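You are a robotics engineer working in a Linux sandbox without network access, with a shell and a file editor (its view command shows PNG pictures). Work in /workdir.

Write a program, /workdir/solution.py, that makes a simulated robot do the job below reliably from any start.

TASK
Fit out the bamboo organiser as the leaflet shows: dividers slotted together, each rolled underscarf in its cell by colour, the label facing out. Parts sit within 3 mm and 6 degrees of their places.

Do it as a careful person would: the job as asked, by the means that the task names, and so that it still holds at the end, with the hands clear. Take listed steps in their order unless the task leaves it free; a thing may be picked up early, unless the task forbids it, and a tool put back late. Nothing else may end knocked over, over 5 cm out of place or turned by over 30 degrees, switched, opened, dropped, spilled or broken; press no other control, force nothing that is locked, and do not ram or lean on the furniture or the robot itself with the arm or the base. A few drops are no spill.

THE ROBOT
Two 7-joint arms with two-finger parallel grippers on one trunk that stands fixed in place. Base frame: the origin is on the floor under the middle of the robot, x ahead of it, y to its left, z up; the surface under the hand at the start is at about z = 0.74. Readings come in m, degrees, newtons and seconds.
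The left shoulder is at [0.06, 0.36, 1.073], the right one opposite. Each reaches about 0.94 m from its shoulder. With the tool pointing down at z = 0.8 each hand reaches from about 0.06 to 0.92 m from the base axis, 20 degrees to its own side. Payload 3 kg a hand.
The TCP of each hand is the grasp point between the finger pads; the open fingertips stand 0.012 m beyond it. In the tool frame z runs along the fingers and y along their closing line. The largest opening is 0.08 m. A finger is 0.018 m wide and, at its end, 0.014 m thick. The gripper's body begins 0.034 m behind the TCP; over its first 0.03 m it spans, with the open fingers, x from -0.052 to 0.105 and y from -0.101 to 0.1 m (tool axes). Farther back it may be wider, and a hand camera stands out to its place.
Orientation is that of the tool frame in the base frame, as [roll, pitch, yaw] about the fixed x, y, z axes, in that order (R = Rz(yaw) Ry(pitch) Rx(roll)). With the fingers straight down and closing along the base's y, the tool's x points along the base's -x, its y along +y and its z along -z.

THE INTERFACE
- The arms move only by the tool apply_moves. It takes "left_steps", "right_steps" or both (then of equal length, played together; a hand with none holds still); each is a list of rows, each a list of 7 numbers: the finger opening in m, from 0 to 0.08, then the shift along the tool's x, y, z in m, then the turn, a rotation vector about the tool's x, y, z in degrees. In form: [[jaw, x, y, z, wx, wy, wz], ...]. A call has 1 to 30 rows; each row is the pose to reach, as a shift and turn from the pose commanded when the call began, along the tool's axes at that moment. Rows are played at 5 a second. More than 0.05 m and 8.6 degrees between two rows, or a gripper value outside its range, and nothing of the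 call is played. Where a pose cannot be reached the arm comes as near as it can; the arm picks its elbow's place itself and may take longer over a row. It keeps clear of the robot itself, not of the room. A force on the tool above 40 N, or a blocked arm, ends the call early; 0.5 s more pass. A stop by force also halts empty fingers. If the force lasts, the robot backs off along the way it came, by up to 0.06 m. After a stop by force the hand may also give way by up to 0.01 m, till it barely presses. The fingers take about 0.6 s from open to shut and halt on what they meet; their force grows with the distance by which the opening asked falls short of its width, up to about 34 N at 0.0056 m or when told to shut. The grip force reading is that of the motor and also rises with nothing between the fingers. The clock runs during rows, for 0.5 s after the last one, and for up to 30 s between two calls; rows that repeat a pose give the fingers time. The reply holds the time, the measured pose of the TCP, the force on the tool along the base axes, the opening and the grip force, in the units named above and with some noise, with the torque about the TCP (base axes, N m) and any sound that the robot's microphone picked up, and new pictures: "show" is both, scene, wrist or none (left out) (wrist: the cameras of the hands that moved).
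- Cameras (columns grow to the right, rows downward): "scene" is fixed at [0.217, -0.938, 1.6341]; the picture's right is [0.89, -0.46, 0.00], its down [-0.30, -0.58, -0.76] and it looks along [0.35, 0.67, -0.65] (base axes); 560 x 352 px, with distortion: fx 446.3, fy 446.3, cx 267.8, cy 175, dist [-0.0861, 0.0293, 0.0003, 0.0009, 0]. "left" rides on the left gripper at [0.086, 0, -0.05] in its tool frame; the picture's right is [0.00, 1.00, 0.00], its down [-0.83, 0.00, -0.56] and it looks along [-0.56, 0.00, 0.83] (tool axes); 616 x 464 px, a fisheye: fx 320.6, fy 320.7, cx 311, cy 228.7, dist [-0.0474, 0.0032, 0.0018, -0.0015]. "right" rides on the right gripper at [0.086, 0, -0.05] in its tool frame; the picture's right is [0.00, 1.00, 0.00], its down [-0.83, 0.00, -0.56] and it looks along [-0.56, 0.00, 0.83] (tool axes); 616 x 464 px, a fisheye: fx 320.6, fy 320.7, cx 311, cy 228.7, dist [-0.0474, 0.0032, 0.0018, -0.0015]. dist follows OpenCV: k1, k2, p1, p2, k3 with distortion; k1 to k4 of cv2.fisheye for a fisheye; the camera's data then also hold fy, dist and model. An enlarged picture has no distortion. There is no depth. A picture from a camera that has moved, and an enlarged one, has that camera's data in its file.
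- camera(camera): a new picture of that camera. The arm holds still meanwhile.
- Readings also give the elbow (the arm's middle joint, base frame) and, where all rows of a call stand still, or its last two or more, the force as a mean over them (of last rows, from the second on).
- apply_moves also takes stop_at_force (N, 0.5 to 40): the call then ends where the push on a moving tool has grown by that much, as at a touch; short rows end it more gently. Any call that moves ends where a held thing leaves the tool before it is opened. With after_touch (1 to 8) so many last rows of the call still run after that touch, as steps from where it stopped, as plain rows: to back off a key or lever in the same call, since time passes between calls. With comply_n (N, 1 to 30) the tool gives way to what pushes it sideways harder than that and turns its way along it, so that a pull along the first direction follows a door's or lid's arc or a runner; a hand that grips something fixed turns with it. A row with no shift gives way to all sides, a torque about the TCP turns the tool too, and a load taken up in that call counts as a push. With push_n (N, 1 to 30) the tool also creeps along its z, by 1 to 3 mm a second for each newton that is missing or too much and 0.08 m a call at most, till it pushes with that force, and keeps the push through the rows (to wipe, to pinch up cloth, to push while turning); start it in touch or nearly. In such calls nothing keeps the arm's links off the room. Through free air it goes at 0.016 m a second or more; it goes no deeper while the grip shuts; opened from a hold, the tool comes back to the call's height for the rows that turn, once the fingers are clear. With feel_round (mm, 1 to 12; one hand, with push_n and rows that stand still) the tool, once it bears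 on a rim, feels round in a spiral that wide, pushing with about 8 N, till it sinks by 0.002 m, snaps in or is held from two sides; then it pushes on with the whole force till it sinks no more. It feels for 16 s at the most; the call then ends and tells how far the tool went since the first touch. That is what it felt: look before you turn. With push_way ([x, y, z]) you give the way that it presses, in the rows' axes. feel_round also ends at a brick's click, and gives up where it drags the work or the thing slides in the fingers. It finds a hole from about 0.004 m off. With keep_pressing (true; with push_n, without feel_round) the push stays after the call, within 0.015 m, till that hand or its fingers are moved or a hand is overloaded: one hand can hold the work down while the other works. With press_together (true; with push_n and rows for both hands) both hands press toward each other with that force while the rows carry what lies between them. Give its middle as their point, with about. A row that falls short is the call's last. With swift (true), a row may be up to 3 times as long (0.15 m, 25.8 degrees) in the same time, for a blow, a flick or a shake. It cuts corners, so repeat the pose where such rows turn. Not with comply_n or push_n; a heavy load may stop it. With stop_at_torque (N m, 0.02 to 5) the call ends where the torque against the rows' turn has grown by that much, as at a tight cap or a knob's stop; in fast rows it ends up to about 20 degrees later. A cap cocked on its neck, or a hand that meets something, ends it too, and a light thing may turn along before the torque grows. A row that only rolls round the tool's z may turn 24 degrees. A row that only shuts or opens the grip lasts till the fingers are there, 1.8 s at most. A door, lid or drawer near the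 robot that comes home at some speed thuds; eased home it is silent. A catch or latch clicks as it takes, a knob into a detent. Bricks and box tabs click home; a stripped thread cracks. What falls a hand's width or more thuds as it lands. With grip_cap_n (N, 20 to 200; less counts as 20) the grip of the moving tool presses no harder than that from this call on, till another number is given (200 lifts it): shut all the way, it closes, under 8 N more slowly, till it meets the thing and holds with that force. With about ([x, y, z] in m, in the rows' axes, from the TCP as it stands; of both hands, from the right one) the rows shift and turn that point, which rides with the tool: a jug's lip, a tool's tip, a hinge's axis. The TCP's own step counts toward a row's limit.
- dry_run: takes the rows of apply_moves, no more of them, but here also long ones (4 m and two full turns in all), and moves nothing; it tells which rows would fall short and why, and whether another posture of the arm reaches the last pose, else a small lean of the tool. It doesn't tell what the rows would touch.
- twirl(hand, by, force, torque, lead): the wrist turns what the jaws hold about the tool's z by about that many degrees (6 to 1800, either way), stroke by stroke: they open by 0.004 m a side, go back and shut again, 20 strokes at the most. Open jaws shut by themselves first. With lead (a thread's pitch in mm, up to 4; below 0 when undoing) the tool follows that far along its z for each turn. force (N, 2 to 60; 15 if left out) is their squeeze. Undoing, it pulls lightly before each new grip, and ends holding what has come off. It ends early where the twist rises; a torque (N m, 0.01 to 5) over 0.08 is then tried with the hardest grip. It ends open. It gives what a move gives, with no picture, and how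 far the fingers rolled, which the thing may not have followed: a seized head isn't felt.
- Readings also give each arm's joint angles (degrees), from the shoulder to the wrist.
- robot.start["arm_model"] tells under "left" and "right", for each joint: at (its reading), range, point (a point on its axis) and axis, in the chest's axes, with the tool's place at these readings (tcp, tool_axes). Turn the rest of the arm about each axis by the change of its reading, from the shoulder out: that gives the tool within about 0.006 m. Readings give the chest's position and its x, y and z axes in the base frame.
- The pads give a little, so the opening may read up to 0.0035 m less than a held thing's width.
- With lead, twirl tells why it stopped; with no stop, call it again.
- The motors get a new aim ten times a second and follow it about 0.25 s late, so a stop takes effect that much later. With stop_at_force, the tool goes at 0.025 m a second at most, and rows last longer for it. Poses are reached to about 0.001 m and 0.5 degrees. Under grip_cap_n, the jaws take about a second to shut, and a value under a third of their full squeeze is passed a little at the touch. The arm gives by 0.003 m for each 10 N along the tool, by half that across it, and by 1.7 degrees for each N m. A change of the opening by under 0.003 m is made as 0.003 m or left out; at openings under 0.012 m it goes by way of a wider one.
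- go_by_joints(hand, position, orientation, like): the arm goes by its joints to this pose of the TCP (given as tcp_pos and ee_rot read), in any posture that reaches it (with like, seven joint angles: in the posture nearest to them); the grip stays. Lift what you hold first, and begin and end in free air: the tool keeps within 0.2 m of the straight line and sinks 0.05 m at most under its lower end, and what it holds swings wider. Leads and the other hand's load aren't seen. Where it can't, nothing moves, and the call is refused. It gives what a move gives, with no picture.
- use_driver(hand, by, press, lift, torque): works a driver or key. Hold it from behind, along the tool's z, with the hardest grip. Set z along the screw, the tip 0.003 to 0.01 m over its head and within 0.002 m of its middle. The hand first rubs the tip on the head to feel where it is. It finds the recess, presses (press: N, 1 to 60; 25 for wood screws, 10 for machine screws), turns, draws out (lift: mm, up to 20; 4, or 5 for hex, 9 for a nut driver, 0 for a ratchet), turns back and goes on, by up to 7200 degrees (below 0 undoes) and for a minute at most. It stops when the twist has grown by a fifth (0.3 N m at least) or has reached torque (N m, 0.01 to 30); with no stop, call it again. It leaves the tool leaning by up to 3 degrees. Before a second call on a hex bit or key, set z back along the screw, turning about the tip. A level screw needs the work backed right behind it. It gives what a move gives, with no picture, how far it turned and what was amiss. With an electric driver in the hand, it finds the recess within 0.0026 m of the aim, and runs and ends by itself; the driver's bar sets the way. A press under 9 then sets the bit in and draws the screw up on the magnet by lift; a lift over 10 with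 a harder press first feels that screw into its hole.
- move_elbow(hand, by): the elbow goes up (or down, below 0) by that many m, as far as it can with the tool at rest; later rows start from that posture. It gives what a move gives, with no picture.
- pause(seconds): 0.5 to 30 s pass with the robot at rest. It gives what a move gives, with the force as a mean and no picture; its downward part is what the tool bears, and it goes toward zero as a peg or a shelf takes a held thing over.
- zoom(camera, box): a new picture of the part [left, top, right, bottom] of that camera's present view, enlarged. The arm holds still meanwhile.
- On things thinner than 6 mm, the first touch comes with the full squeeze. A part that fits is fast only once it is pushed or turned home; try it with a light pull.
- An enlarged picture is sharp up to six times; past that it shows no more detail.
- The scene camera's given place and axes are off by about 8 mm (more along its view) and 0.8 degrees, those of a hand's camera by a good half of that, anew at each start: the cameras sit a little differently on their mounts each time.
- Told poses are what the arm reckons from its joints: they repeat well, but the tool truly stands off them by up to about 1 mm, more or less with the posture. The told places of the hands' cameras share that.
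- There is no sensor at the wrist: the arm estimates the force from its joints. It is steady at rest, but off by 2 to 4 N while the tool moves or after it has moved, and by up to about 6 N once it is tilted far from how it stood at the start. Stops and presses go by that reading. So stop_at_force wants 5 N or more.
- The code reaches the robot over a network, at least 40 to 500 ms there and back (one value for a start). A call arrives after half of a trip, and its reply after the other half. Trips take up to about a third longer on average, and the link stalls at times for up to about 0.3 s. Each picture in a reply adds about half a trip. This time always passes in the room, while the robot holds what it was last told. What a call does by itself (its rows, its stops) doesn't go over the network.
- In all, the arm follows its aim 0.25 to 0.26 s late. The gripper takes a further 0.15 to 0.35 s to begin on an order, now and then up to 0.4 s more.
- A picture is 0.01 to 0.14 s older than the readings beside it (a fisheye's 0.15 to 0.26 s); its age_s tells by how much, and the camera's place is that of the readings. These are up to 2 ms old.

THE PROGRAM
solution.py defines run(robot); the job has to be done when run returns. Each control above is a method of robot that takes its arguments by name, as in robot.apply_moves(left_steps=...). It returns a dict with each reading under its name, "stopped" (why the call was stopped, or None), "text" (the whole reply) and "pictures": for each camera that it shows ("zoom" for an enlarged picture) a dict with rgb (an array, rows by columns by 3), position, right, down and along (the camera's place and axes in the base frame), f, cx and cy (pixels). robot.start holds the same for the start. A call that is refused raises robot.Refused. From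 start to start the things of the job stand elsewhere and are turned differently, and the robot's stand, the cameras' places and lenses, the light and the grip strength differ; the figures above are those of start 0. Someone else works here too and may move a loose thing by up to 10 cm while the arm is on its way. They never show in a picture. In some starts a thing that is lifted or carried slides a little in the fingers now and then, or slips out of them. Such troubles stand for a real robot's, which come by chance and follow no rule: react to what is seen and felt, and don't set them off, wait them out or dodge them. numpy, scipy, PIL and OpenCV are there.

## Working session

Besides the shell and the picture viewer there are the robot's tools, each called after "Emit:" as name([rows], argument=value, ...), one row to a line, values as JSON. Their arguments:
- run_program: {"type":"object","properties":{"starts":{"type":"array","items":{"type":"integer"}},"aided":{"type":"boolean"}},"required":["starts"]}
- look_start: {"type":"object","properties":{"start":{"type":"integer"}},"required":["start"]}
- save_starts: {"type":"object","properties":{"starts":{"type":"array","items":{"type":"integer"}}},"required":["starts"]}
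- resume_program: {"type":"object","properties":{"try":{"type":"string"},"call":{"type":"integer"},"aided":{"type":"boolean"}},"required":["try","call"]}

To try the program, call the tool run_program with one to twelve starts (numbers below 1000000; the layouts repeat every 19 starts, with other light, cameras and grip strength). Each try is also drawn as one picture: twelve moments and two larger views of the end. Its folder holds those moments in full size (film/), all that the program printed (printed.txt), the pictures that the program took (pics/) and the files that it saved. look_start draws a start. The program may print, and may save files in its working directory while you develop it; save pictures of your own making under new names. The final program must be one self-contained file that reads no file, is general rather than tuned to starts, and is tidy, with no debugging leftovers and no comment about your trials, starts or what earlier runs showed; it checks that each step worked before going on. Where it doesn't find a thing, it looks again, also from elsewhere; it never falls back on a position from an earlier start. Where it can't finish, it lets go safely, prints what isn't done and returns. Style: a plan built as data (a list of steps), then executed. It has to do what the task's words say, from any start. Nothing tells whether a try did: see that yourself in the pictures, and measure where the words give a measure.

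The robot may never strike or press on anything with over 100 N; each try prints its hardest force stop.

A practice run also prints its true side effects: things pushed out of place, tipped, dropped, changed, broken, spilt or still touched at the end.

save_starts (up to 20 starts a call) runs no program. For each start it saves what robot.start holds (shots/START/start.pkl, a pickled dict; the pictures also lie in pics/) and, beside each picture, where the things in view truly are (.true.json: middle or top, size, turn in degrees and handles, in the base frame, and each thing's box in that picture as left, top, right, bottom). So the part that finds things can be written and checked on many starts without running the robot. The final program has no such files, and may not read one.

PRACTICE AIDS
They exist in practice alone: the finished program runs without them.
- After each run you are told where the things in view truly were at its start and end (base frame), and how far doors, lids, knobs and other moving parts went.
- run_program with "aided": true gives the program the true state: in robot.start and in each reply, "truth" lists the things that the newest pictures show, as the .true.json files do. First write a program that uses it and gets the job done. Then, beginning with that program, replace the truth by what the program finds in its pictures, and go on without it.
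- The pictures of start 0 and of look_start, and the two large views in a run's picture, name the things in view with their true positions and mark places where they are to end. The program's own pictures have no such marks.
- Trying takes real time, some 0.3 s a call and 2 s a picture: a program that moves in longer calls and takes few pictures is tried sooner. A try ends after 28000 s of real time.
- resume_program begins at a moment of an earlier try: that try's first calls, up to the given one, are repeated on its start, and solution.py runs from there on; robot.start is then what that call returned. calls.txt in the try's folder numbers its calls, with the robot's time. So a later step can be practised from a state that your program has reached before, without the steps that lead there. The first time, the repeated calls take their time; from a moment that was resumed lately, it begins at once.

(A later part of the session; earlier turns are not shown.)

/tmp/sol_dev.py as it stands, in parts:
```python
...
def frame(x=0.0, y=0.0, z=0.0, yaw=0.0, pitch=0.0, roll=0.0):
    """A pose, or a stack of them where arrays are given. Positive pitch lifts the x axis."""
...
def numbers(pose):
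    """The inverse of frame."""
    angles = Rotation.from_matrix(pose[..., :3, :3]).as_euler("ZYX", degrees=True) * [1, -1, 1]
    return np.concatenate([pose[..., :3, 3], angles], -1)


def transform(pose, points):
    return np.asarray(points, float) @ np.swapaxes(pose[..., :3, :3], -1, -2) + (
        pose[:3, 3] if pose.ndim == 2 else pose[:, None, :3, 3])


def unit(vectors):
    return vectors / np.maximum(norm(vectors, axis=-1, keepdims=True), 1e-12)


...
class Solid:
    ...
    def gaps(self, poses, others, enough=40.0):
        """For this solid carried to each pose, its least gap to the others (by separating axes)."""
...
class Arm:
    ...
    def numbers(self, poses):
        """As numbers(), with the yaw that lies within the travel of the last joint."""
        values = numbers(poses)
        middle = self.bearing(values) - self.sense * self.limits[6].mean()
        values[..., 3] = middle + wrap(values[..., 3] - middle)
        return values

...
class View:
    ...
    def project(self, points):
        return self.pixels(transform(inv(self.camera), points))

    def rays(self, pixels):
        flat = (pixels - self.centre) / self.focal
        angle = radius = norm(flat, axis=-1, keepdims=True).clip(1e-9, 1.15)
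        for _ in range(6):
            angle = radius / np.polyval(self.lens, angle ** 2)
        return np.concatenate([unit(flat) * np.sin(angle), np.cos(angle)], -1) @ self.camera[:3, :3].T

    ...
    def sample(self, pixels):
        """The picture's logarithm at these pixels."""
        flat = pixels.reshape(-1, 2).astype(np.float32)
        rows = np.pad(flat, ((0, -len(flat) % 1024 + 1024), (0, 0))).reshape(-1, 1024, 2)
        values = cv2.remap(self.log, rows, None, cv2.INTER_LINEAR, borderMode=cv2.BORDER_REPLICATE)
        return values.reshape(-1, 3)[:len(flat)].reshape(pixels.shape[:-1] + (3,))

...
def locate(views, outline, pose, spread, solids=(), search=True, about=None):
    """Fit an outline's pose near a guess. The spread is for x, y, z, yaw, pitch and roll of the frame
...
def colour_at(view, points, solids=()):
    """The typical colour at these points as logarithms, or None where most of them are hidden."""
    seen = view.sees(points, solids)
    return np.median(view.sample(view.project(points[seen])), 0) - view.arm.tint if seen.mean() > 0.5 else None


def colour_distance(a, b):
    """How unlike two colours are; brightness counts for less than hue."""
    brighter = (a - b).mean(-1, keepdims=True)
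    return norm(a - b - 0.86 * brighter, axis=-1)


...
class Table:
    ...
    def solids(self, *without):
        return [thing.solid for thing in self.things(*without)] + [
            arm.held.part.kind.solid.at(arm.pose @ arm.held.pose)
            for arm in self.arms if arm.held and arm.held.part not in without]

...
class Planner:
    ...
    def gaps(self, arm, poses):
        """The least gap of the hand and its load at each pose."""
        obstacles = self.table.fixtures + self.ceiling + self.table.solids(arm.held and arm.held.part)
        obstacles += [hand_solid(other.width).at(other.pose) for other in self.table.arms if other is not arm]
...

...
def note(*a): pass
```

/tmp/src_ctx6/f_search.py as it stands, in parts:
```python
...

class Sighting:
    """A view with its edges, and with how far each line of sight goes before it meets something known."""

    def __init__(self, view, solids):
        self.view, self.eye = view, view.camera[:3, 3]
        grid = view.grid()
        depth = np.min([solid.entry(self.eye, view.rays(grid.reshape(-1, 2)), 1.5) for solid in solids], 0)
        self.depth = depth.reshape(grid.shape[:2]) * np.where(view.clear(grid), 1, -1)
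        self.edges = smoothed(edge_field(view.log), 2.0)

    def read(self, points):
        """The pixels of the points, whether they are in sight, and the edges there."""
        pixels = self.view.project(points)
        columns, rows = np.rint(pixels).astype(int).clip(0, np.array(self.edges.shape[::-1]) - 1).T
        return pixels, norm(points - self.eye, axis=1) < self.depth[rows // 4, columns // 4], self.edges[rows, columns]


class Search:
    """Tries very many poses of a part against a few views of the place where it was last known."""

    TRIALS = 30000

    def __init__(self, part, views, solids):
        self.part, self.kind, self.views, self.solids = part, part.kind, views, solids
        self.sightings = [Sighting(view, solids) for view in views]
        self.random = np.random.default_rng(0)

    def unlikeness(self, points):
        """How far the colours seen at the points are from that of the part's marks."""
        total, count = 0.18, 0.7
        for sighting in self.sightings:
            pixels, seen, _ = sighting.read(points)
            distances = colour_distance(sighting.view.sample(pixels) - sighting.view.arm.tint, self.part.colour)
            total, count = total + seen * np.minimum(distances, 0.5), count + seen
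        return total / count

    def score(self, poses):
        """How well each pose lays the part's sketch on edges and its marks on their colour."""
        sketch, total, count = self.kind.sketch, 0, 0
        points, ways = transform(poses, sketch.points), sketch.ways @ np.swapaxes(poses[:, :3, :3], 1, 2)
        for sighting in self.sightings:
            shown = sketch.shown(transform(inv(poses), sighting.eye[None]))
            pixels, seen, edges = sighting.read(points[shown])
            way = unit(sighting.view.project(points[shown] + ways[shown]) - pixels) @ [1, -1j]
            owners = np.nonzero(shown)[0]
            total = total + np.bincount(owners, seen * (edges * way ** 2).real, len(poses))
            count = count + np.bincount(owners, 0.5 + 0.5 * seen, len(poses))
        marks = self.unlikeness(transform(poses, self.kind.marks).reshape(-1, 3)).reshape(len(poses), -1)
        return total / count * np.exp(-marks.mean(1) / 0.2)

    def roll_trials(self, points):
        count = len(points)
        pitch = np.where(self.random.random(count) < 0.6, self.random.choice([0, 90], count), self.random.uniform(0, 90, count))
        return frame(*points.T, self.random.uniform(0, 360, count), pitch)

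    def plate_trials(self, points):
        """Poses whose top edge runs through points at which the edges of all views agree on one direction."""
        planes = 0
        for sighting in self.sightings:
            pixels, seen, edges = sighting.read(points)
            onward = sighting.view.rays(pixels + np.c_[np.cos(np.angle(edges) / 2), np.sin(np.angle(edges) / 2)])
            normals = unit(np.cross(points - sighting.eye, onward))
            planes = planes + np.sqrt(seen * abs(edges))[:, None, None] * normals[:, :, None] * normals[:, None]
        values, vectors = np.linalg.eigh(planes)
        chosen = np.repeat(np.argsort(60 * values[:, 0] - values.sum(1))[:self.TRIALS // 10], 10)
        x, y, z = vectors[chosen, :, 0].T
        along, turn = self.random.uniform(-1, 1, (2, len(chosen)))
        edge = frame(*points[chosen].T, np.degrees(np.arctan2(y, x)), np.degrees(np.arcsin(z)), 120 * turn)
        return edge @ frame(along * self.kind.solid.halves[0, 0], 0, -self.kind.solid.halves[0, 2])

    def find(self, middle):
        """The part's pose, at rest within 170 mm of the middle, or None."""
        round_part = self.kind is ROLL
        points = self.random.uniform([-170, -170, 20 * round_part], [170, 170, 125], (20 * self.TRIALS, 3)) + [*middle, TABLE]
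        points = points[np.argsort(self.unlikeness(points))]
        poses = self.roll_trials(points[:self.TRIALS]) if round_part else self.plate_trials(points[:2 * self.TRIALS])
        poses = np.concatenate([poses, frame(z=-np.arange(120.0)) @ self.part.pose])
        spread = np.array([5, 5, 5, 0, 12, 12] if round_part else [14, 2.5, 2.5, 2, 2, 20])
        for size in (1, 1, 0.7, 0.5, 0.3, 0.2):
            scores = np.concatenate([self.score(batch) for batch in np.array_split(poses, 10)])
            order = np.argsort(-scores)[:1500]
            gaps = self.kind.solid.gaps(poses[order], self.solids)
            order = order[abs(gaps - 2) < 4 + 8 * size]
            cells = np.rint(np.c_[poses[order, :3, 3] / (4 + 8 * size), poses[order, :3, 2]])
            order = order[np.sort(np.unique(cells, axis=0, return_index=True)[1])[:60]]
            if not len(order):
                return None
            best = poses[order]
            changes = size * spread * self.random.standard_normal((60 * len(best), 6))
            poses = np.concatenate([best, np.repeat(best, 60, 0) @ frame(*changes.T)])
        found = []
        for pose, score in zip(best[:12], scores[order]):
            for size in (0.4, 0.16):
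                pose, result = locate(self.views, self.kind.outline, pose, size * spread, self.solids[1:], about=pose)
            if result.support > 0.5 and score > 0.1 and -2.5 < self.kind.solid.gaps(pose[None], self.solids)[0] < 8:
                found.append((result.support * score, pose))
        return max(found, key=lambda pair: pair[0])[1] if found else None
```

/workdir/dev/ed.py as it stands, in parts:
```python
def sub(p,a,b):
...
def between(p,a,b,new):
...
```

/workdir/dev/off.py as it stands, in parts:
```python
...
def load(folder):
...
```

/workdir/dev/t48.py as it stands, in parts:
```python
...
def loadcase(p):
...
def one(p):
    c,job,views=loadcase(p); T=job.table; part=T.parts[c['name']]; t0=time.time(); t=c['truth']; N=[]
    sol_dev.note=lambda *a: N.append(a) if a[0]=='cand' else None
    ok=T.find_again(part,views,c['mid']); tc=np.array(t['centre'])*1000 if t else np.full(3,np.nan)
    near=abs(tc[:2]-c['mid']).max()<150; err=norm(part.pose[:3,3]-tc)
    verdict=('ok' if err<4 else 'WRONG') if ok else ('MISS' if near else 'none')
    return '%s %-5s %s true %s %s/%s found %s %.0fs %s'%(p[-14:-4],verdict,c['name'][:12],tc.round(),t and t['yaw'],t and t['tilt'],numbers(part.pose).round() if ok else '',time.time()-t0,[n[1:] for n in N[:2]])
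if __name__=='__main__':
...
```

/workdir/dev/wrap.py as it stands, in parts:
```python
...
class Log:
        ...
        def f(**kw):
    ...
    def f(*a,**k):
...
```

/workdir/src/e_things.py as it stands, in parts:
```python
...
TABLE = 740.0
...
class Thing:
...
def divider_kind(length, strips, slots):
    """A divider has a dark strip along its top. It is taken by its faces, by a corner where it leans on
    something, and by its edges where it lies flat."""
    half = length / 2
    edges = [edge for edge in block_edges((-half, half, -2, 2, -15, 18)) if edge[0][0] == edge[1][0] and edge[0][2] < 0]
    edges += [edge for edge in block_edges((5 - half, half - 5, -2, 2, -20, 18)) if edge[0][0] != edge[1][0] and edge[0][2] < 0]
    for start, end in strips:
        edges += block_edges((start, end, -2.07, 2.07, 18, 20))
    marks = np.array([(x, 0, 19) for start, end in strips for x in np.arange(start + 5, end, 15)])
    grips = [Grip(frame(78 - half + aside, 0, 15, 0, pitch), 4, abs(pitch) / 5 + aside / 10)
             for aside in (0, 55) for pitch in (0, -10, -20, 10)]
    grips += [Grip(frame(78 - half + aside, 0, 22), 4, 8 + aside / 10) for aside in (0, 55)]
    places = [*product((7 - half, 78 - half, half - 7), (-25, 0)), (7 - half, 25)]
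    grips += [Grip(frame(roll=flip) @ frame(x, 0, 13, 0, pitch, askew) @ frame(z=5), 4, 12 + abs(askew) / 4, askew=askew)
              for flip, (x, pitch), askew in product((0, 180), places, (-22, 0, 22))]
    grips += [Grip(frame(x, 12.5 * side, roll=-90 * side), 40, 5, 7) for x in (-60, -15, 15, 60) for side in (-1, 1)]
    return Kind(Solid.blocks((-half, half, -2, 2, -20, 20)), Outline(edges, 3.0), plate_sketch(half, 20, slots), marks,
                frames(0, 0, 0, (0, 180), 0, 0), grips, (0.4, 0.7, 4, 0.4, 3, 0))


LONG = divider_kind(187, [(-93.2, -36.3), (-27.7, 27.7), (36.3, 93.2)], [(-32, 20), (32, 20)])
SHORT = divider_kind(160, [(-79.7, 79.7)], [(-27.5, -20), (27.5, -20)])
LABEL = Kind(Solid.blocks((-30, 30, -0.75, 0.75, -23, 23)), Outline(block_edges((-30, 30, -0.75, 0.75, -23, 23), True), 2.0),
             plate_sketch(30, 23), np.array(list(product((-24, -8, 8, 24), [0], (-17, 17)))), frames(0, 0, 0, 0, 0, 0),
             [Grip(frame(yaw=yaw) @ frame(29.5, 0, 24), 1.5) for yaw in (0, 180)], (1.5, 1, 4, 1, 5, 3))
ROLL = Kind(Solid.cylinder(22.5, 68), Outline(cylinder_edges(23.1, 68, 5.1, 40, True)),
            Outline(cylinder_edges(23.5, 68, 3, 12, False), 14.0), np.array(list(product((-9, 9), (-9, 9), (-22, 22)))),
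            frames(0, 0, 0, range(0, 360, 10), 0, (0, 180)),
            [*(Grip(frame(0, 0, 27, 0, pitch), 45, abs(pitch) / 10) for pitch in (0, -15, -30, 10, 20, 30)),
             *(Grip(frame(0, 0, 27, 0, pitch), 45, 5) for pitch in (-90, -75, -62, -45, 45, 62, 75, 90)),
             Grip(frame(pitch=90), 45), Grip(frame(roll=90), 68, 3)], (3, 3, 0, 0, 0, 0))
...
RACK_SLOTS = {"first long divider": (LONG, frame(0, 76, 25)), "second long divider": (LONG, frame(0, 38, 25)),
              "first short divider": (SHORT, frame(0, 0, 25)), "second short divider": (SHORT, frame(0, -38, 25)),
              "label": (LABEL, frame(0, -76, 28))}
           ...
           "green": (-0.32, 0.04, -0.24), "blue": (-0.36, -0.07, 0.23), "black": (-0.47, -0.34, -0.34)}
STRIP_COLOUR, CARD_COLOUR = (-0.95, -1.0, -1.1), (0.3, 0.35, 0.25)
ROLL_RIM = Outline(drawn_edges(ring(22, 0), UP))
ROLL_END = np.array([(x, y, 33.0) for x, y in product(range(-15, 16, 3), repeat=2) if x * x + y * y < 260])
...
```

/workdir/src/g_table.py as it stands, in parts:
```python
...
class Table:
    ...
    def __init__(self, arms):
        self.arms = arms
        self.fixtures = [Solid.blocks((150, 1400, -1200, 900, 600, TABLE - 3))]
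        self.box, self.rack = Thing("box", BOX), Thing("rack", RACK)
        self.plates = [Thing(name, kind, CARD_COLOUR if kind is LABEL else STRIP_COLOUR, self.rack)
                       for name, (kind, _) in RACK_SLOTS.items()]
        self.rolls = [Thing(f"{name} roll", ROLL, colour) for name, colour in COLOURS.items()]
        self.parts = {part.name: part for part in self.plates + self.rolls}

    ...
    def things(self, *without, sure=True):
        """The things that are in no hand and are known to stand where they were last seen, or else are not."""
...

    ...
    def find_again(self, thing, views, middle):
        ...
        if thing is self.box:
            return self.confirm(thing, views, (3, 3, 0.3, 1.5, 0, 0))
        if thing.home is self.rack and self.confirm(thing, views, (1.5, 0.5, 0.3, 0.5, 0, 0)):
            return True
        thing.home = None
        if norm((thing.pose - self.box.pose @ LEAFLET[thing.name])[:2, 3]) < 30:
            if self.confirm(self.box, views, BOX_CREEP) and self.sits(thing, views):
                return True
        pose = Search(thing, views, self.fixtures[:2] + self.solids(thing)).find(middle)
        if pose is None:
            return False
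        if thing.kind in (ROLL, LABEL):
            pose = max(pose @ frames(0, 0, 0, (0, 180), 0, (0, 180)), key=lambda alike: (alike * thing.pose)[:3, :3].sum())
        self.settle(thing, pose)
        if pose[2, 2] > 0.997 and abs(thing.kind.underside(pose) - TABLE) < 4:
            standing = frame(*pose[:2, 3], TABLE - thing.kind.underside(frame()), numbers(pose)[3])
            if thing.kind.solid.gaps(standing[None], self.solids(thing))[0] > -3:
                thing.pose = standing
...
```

View /tmp/m.png

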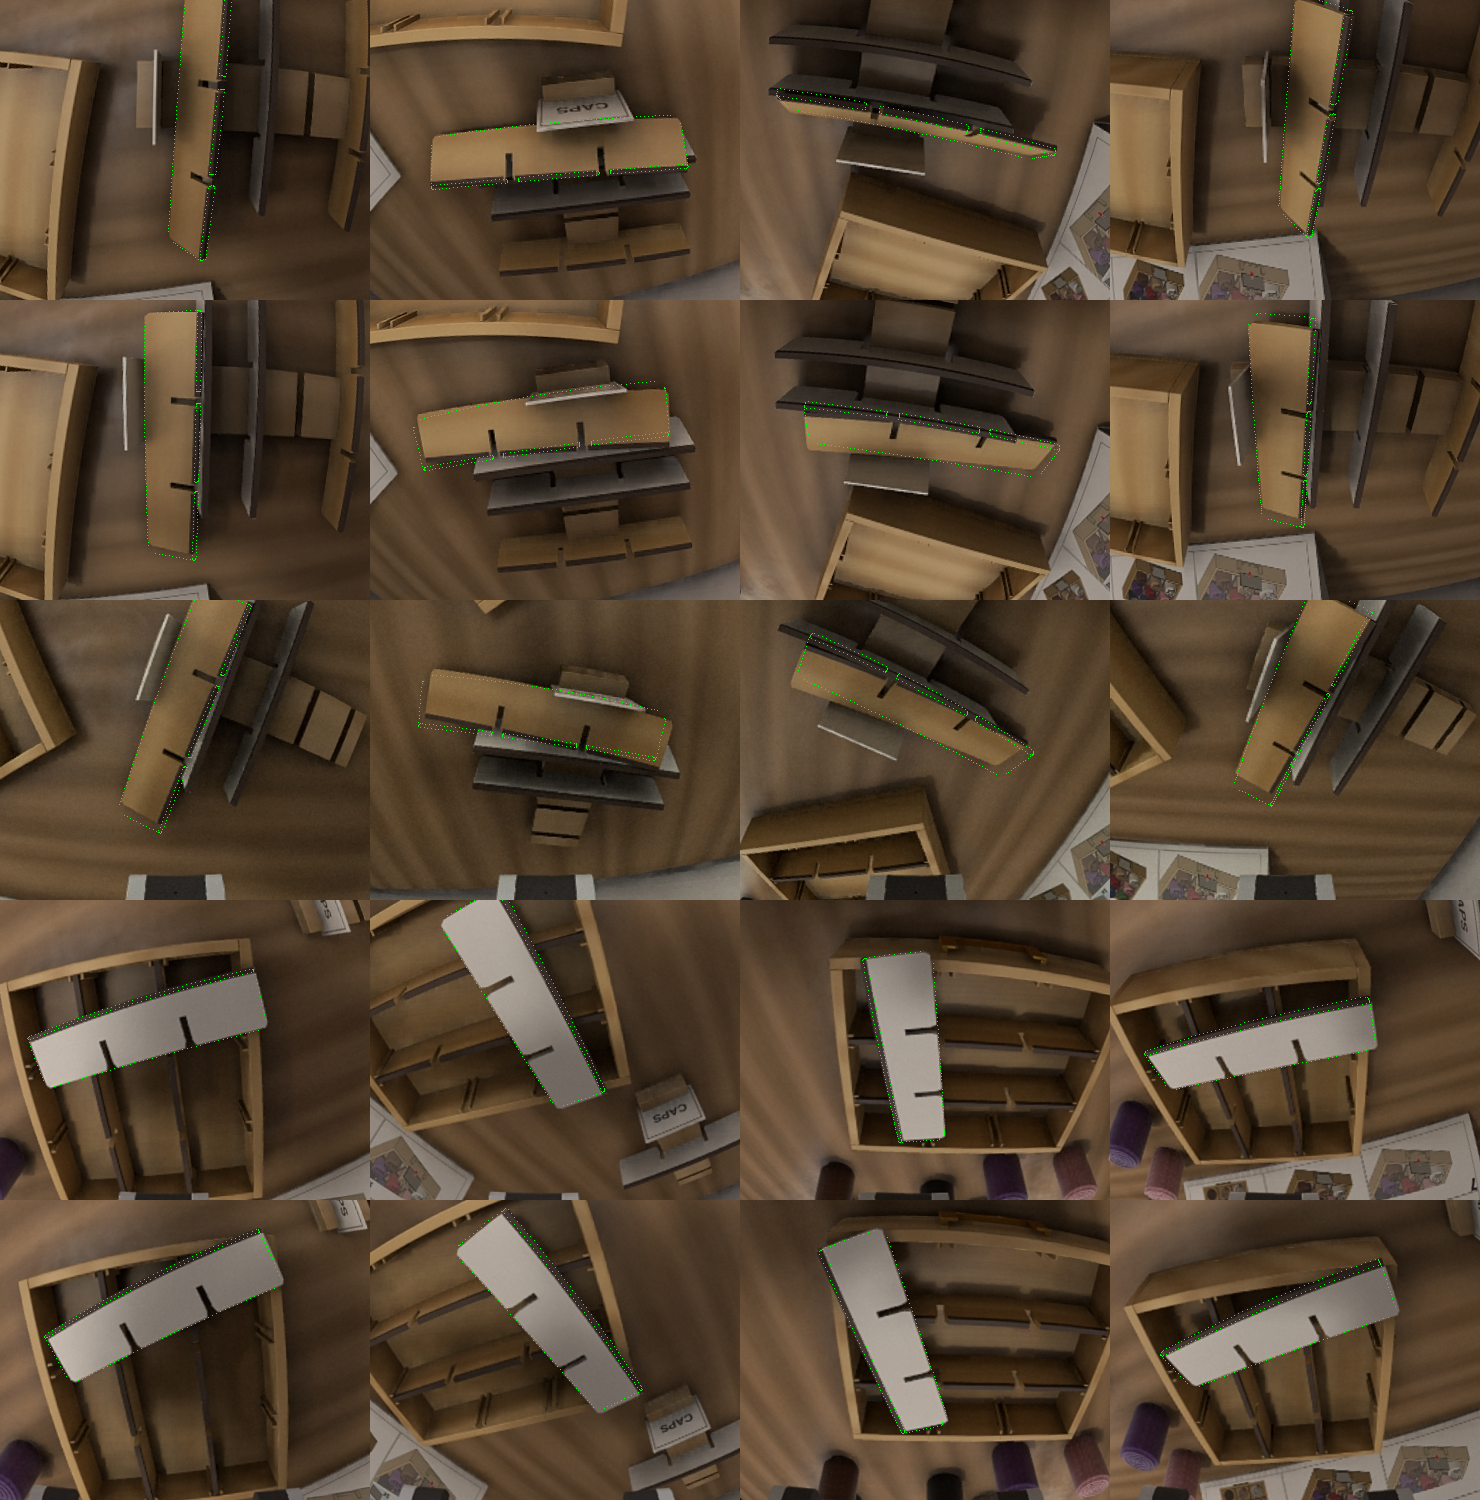

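```bash
cd /workdir/dev; cat > t50.py <<'E'
from t48 import *
R={'long':[],'short':[]}
for p in sorted(glob.glob('/workdir/dev/cs/*.pkl')):
    c=pickle.load(open(p,'rb'))
    if 'divider' not in c['name']: continue
    c,job,views=loadcase(p); T=job.table; t=c['truth']; part=T.parts[c['name']]
    P=frame(*np.array(t['centre'])*1000,t['yaw'],0,0)
    for v in views:
        col=colour_at(v,transform(P,[(x,0,0) for x in (-15,-8,0,8,15)]),T.solids(part))
        if col is not None and t['tilt']>60: R[c['name'].split()[1]].append(col)
for k,v in R.items():
    v=np.array(v); m=np.median(v,0); print(k,len(v),m,np.percentile(v.mean(1),[10,50,90]),np.percentile(colour_distance(v,m),[50,80,95]))
E
python -W ignore t50.py
```

```text
long 47 [ 0.21  0.12 -0.23] [-0.19  0.04  0.28] [0.06 0.08 0.1 ]
short 57 [0.38 0.44 0.41] [0.23 0.41 0.63] [0.04 0.06 0.08]
```

```bash
cd /workdir/dev; cat > /tmp/e3.py <<'E'
from ed import *
sub('e_things.py','''    marks = np.array([(x, 0, 19) for start, end in strips for x in np.arange(start + 5, end, 15)])
''','''    marks = np.array([(x * half, 0, z) for z in (19, 9, -12) for x in (-0.9, -0.6, -0.15, 0.15, 0.6, 0.9)])
''')
sub('e_things.py','''STRIP_COLOUR, CARD_COLOUR = (-0.95, -1.0, -1.1), (0.3, 0.35, 0.25)
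''','''STRIP, BAMBOO, GREY, CARD = (-0.95, -1.0, -1.1), (0.15, 0.06, -0.29), (0.18, 0.24, 0.21), (0.3, 0.35, 0.25)
PLATE_COLOURS = {LONG: [STRIP] * 6 + [BAMBOO] * 12, SHORT: [STRIP] * 6 + [GREY] * 12, LABEL: CARD}
''')
sub('g_table.py','''        self.plates = [Thing(name, kind, CARD_COLOUR if kind is LABEL else STRIP_COLOUR, self.rack)
                       for name, (kind, _) in RACK_SLOTS.items()]
''','''        self.plates = [Thing(name, kind, PLATE_COLOURS[kind], self.rack) for name, (kind, _) in RACK_SLOTS.items()]
''')
sub('g_table.py','''        pose = Search(thing, views, self.fixtures[:2] + self.solids(thing)).find(middle)
''','''        firm = self.fixtures[:2] + self.solids(thing, *self.plates)
        pose = Search(thing, views, firm, [plate.solid for plate in self.things(thing) if plate in self.plates]).find(middle)
''')
between('f_search.py','class Search:',None,'''class Search:
    """Tries very many poses of a part against a few views. It cannot be where the firm solids are, but
    it may have pushed the loose ones a little aside."""

    TRIALS = 30000

    def __init__(self, part, views, firm, loose):
        self.part, self.kind, self.views, self.firm, self.loose = part, part.kind, views, firm, loose
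        self.sightings = [Sighting(view, firm + loose) for view in views]
        self.random = np.random.default_rng(0)

    def unlikeness(self, marks):
        """How far the colours seen at each set of marks are from the part's."""
        total, count = 0.18, 0.7
        for sighting in self.sightings:
            pixels, seen, _ = sighting.read(marks)
            distances = colour_distance(sighting.view.sample(pixels) - sighting.view.arm.tint, self.part.colour)
            total, count = total + seen * np.minimum(distances, 0.5), count + seen
        return (total / count).mean(1)

    def score(self, poses):
        """How well each pose lays the part's sketch on edges and its marks on their colours."""
        sketch, total, count = self.kind.sketch, 0, 0
        points, ways = transform(poses, sketch.points), sketch.ways @ np.swapaxes(poses[:, :3, :3], 1, 2)
        for sighting in self.sightings:
            shown = sketch.shown(transform(inv(poses), sighting.eye[None]))
            pixels, seen, edges = sighting.read(points[shown])
            way = unit(sighting.view.project(points[shown] + ways[shown]) - pixels) @ [1, -1j]
            owners = np.nonzero(shown)[0]
            total = total + np.bincount(owners, seen * (edges * way ** 2).real, len(poses))
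            count = count + np.bincount(owners, 0.5 + 0.5 * seen, len(poses))
        return total / count * np.exp(-self.unlikeness(transform(poses, self.kind.marks)) / 0.2)

    def fitting(self, poses, slack):
        """Which poses rest on something and take up no other thing's room."""
        firm, loose = (self.kind.solid.gaps(poses, solids) for solids in (self.firm, self.loose))
        fits = (firm > -slack) & (np.minimum(firm, loose) < 5 + slack)
        for solid in self.loose:
            fits &= (self.kind.solid.gaps(poses, [solid]) > -slack) | (norm(poses[:, :3, 3] - solid.centres, axis=1) > 12)
        return fits

    def roll_trials(self, points):
        """Poses, mostly standing or lying, round the points that look most like the roll."""
        points, count = points[np.argsort(self.unlikeness(points[:, None]))[:self.TRIALS]], self.TRIALS
        pitch = np.where(self.random.random(count) < 0.6, self.random.choice([0, 90], count), self.random.uniform(0, 90, count))
        return frame(*points.T, self.random.uniform(0, 360, count), pitch)

    def plate_trials(self, points):
        """Poses with a long edge through points at which the edges of all views agree on one direction."""
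        strengths = sum(seen * np.sqrt(abs(edges)) for _, seen, edges in (sighting.read(points) for sighting in self.sightings))
        points, planes = points[np.argsort(-strengths)[:2 * self.TRIALS]], 0
        for sighting in self.sightings:
            pixels, seen, edges = sighting.read(points)
            onward = sighting.view.rays(pixels + np.c_[np.cos(np.angle(edges) / 2), np.sin(np.angle(edges) / 2)])
            normals = unit(np.cross(points - sighting.eye, onward))
            planes = planes + np.sqrt(seen * abs(edges))[:, None, None] * normals[:, :, None] * normals[:, None]
        values, vectors = np.linalg.eigh(planes)
        chosen = np.repeat(one_per_cell(points / 14, 60 * values[:, 0] - values.sum(1))[:self.TRIALS // 50], 50)
        x, y, z = vectors[chosen, :, 0].T
        along, turn, side = self.random.uniform(-1, 1, (3, len(chosen)))
        edge = frame(*points[chosen].T, np.degrees(np.arctan2(y, x)), np.degrees(np.arcsin(z)), 115 * turn)
        length, _, height = self.kind.solid.halves[0]
        return edge @ frame(along * length, 0, -height, roll=180 * (side > 0.2))

    def find(self, middle):
        """The part's pose, at rest within 170 mm of the middle, or None."""
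        round_part = self.kind is ROLL
        points = self.random.uniform([-170, -170, 20 * round_part], [170, 170, 125], (20 * self.TRIALS, 3)) + [*middle, TABLE]
        poses = self.roll_trials(points) if round_part else self.plate_trials(points)
        poses = np.concatenate([poses, frame(z=-np.arange(120.0)) @ self.part.pose])
        spread = np.array([5, 5, 5, 0, 12, 12] if round_part else [14, 2.5, 2.5, 2, 2, 20])
        for size in (1, 1, 0.7, 0.5, 0.3, 0.2):
            scores = np.concatenate([self.score(batch) for batch in np.array_split(poses, 10)])
            order = np.argsort(-scores)[:1500]
            order = order[self.fitting(poses[order], 2 + 8 * size)]
            order = order[one_per_cell(np.c_[poses[order, :3, 3] / (4 + 8 * size), poses[order, :3, 2]], -scores[order])[:60]]
            if not len(order):
                return None
            best = poses[order]
            changes = size * spread * self.random.standard_normal((60 * len(best), 6))
            poses = np.concatenate([best, np.repeat(best, 60, 0) @ frame(*changes.T)])
        found = []
        for pose, score in zip(best[:12], scores[order]):
            for size in (0.4, 0.16):
                pose, result = locate(self.views, self.kind.outline, pose, size * spread, self.firm[1:] + self.loose, about=pose)
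            if result.support > 0.5 and score > 0.1 and self.fitting(pose[None], 3)[0]:
                found.append((result.support * score, pose))
        note("cand", *[(round(float(s), 3), numbers(p).round().tolist()) for s, p in sorted(found, key=lambda f: -f[0])[:1]], scores[order[0]].round(2))
        return max(found, key=lambda pair: pair[0])[1] if found else None


''')
sub('f_search.py','''        columns, rows = np.rint(pixels).astype(int).clip(0, np.array(self.edges.shape[::-1]) - 1).T
        return pixels, norm(points - self.eye, axis=1) <''','''        columns, rows = np.moveaxis(np.rint(pixels).astype(int).clip(0, np.array(self.edges.shape[::-1]) - 1), -1, 0)
        return pixels, norm(points - self.eye, axis=-1) <''')
sub('f_search.py','class Sighting:','''def one_per_cell(places, costs):
    """The index of the cheapest place in each cell of a unit grid, the cheapest first."""
    order = np.argsort(costs)
    return order[np.sort(np.unique(np.rint(places[order]), axis=0, return_index=True)[1])]


class Sighting:''')
E
PYTHONPATH=. python /tmp/e3.py; sed -i 's/\[n\[1:\] for n in N\[:2\]\]/[(n[1][0],float(n[-1])) if len(n)>2 else float(n[-1]) for n in N]/' t48.py; time OMP_NUM_THREADS=1 python -W ignore t48.py divider | cut -c5-
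```

```text
76_077 ok    second short true [578 280 759 ] -4.0/90 found [578 280 760 -4 -0 88 ] 8s [(0.201, 0.32)]
76_094 ok    first short  true [509 235 742 ] -30.0/90 found [509 235 742 150 0 89 ] 8s [(0.188, 0.28)]
77_045 ok    second long  true [590 169 760 ] 6.0/0 found [590 169 760 6 -0 0 ] 8s [(0.083, 0.12)]
77_095 WRONG second short true [637 230 777 ] 16.0/0 found [ 820 137 766 -86 -3 -141 ] 7s [(0.078, 0.16)]
78_040 ok    second long  true [717 426 765 ] -9.0/0 found [718 426 766 -9 -0 0 ] 8s [(0.111, 0.14)]
78_076 ok    first long d true [727 344 790 ] 24.0/87 found [727 344 791 24 -2 87 ] 9s [(0.173, 0.25)]
79_045 ok    second long  true [692 84 773 ] -33.0/94 found [691 85 774 147 -14 -94 ] 9s [(0.153, 0.25)]
79_125 ok    first short  true [700 268 758 ] 29.0/92 found [700 268 759 29 12 -87 ] 8s [(0.243, 0.31)]
80_075 ok    second short true [614 305 759 ] -22.0/90 found [615 305 760 158 -0 -86 ] 8s [(0.191, 0.29)]
80_092 ok    first short  true [475 191 760 ] -5.0/0 found [476 191 760 -5 -0 0 ] 8s [(0.158, 0.2)]
81_042 ok    second long  true [720 259 774 ] -15.0/40 found [722 259 774 -14 -2 -39 ] 8s [(0.179, 0.26)]
81_050 ok    second long  true [720 259 774 ] -15.0/40 found [721 259 774 -15 -3 -39 ] 8s [(0.165, 0.23)]
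81_066 ok    second long  true [726 243 764 ] -11.0/72 found [728 242 764 -12 -7 -68 ] 9s [(0.16, 0.25)]
81_097 ok    first long d true [720 358 759 ] -16.0/90 found [721 358 760 -16 -0 91 ] 9s [(0.191, 0.3)]
82_042 ok    second long  true [686 278 776 ] -3.0/11 found [687 278 777 -3 11 3 ] 8s [(0.107, 0.15)]
82_070 ok    first long d true [644 376 755 ] -1.0/90 found [645 376 756 -1 8 -86 ] 8s [(0.203, 0.29)]
83_042 ok    second long  true [518 434 774 ] -7.0/40 found [519 435 772 -7 -2 40 ] 8s [(0.135, 0.19)]
85_056 ok    first long d true [620 315 759 ] -28.0/90 found [620 315 760 152 -0 -85 ] 9s [(0.197, 0.28)]
89_091 MISS  first short  true [719 190 760 ] 4.0/0 found  8s [0.17]
90_041 ok    second long  true [645 159 777 ] -72.0/98 found [645 159 778 108 15 -98 ] 8s [(0.138, 0.23)]
90_085 ok    first long d true [588 417 777 ] 9.0/0 found [588 416 777 9 0 -0 ] 8s [(0.144, 0.19)]
90_117 ok    second short true [619 305 759 ] 15.0/90 found [619 304 760 14 -0 94 ] 7s [(0.239, 0.29)]
90_163 ok    first short  true [592 314 759 ] 32.0/90 found [592 314 760 32 -0 92 ] 7s [(0.248, 0.31)]
91_062 ok    first long d true [676 100 768 ] -8.0/0 found [676 100 768 172 -1 0 ] 0s []
91_077 MISS  second short true [662 304 765 ] 37.0/0 found  7s [0.18]
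91_110 ok    first short  true [682 213 742 ] -6.0/90 found [682 214 743 -6 -0 -91 ] 7s [(0.202, 0.3)]
92_044 ok    second long  true [711 194 776 ] 16.0/92 found [711 193 777 16 15 97 ] 8s [(0.193, 0.25)]
92_091 ok    first long d true [717 376 763 ] -19.0/72 found [717 375 765 161 9 65 ] 8s [(0.122, 0.2)]
92_099 ok    first long d true [717 376 763 ] -19.0/72 found [716 374 763 161 10 70 ] 7s [(0.105, 0.17)]
93_042 ok    second long  true [675 298 759 ] 26.0/90 found [676 297 762 26 1 94 ] 8s [(0.167, 0.25)]
94_042 ok    second long  true [624 225 751 ] -36.0/116 found [ 623 224 753 144 -0 -122 ] 8s [(0.173, 0.26)]
95_043 ok    second long  true [601 228 760 ] -9.0/0 found [600 229 760 -9 -0 0 ] 8s [(0.106, 0.15)]
95_076 ok    first long d true [638 122 792 ] -16.0/16 found [638 123 792 -16 -16 1 ] 9s [(0.112, 0.16)]
95_109 ok    second short true [605 93 791 ] -99.0/90 found [605 94 792 82 1 -87 ] 8s [(0.19, 0.29)]
95_117 none  second short true [605 93 791 ] -99.0/90 found  8s [0.12]
95_125 WRONG second short true [605 93 791 ] -99.0/90 found [810 144 771 90 0 148 ] 7s [(0.101, 0.19)]
95_133 ok    second short true [605 93 791 ] -99.0/90 found [606 94 791 81 0 -89 ] 7s [(0.166, 0.26)]
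95_149 ok    second short true [591 93 791 ] -90.0/89 found [591 94 792 -90 -1 85 ] 8s [(0.208, 0.3)]
95_157 none  second short true [591 93 791 ] -90.0/89 found  7s [0.13]
95_171 ok    second short true [591 93 791 ] -90.0/89 found [591 94 792 -90 -1 87 ] 7s [(0.197, 0.3)]
95_180 none  second short true [591 93 791 ] -90.0/89 found  7s [0.13]
95_204 ok    second short true [591 92 791 ] -91.0/89 found [591 92 792 89 1 -89 ] 8s [(0.17, 0.28)]
95_249 ok    first short  true [675 197 742 ] -28.0/90 found [674 197 743 152 1 84 ] 7s [(0.25, 0.37)]
real	2m46.315s
user	5m26.415s
sys	0m1.898s
```

```bash
cd /workdir; ls; wc -l src/*; cat build.sh; cat src/a_head.py src/b_geom.py
```

```text
build.sh
dev
pics
runs
shots
solution.py
src
start0
t_sum.py
   22 src/a_head.py
  102 src/b_geom.py
  180 src/c_arm.py
  303 src/d_vis.py
  141 src/e_things.py
  116 src/f_search.py
  213 src/g_table.py
  181 src/h_move.py
  318 src/i_job.py
 1576 total
#!/bin/bash
cd /workdir
if [ "$1" = final ]; then cat src/[a-z]_*.py > solution.py; else cat src/[a-z]_*.py dev/wrap.py $2 > solution.py; fi
python -c "import solution" && wc -l solution.py
"""Fit out the bamboo organiser: four dividers, nine rolled underscarves and the label.

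Lengths are in mm and angles in degrees. Poses are 4x4 matrices in the base frame. A hand's
frame lies at its TCP with x away from its camera, y along the closing line and z to the wrist.
"""
from contextlib import contextmanager, suppress
from dataclasses import dataclass, field, replace
from itertools import product

import cv2
import numpy as np
from numpy.linalg import inv, norm
from scipy.fft import fft2, ifft2
from scipy.ndimage import gaussian_filter1d, maximum_filter
from scipy.optimize import linear_sum_assignment
from scipy.spatial.transform import Rotation


class Setback(Exception):
    """A step did not work out; the text says what was seen or felt."""


# ---------------------------------------------------------------- geometry

UP = np.array([0.0, 0.0, 1.0])


def frame(x=0.0, y=0.0, z=0.0, yaw=0.0, pitch=0.0, roll=0.0):
    """A pose, or a stack of them where arrays are given. Positive pitch lifts the x axis."""
    x, y, z, yaw, pitch, roll = np.broadcast_arrays(x, y, z, yaw, pitch, roll)
    angles = np.stack([yaw, -pitch, roll], -1).reshape(-1, 3)
    pose = np.tile(np.eye(4), x.shape + (1, 1))
    pose[..., :3, :3] = Rotation.from_euler("ZYX", angles, degrees=True).as_matrix().reshape(x.shape + (3, 3))
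    pose[..., :3, 3] = np.stack([x, y, z], -1)
    return pose


def frames(*choices):
    """The stack of poses for all combinations of the choices for x, y, z, yaw, pitch and roll."""
    return frame(*np.array(list(product(*map(np.atleast_1d, choices))), float).T)


def numbers(pose):
    """The inverse of frame."""
    angles = Rotation.from_matrix(pose[..., :3, :3]).as_euler("ZYX", degrees=True) * [1, -1, 1]
    return np.concatenate([pose[..., :3, 3], angles], -1)


def transform(pose, points):
    return np.asarray(points, float) @ np.swapaxes(pose[..., :3, :3], -1, -2) + (
        pose[:3, 3] if pose.ndim == 2 else pose[:, None, :3, 3])


def unit(vectors):
    return vectors / np.maximum(norm(vectors, axis=-1, keepdims=True), 1e-12)


def wrap(angle, period=360.0):
    return (angle + period / 2) % period - period / 2


def angle_between(a, b):
    return np.degrees(np.arccos(np.clip((unit(a) * unit(b)).sum(-1), -1, 1)))


def face_normals(directions):
    i, j = np.triu_indices(directions.shape[-2], 1)
    return unit(np.cross(directions[..., i, :], directions[..., j, :]) + [0, 0, 1e-9])


@dataclass
class Solid:
    """Convex pieces, each spanned from its centre by half-lengths along shared directions."""
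    centres: np.ndarray
    halves: np.ndarray
    directions: np.ndarray = field(default_factory=lambda: np.eye(3))

    @staticmethod
    def blocks(*spans):
        spans = np.array(spans, float).reshape(-1, 3, 2)
        return Solid(spans.mean(2), np.ptp(spans, axis=2) / 2)

    @staticmethod
    def cylinder(radius, height):
        turn = np.radians(np.arange(0, 180, 30))
        directions = np.vstack([np.c_[np.cos(turn), np.sin(turn), np.zeros(6)], [0, 0, 1]])
        return Solid(np.zeros((1, 3)), np.array([[radius * np.tan(np.pi / 12)] * 6 + [height / 2]]), directions)

    def at(self, pose):
        return Solid(transform(pose, self.centres), self.halves, self.directions @ pose[:3, :3].T)

    def gaps(self, poses, others, enough=40.0):
        """For this solid carried to each pose, its least gap to the others (by separating axes)."""
        result = np.full(len(poses), enough)
        centres = transform(poses, self.centres)
        directions = self.directions @ np.swapaxes(poses[:, :3, :3], 1, 2)
        radii = norm(self.halves, axis=1) * (1 if len(self.directions) == 3 else 1.6)
        for other in others:
            spread = other.halves @ abs(other.directions)
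            outside = np.maximum(abs(centres[:, :, None] - other.centres) - spread, 0)
            near = (norm(outside, axis=-1) - radii[:, None]).min((1, 2)) < result
            if not near.any():
                continue
            theirs = np.broadcast_to(other.directions, (near.sum(),) + other.directions.shape)
            axes = np.swapaxes(face_normals(np.concatenate([directions[near], theirs], 1)), 1, 2)
            apart = abs((centres[near] @ axes)[:, :, None] - (other.centres @ axes)[:, None])
            apart -= (self.halves @ abs(directions[near] @ axes))[:, :, None]
            apart -= (other.halves @ abs(theirs @ axes))[:, None]
            result[near] = np.minimum(result[near], apart.max(-1).min((1, 2)))
        return result

    def entry(self, eye, rays, grown=0.0):
        """At which multiple of each ray from the eye this solid begins; infinite where the ray misses it."""
        axes = face_normals(self.directions).T
        half = self.halves @ abs(self.directions @ axes) + grown
        start, way = (eye - self.centres) @ axes, (rays @ axes)[:, None] + 1e-9
        ends = (-half - start) / way, (half - start) / way
        enter = np.minimum(*ends).max(-1).clip(0)
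        return np.where(enter < np.maximum(*ends).min(-1), enter, np.inf).min(1)

    def hides(self, points, eye, grown=0.0):
        return self.entry(eye, points - eye, grown) < 1
```

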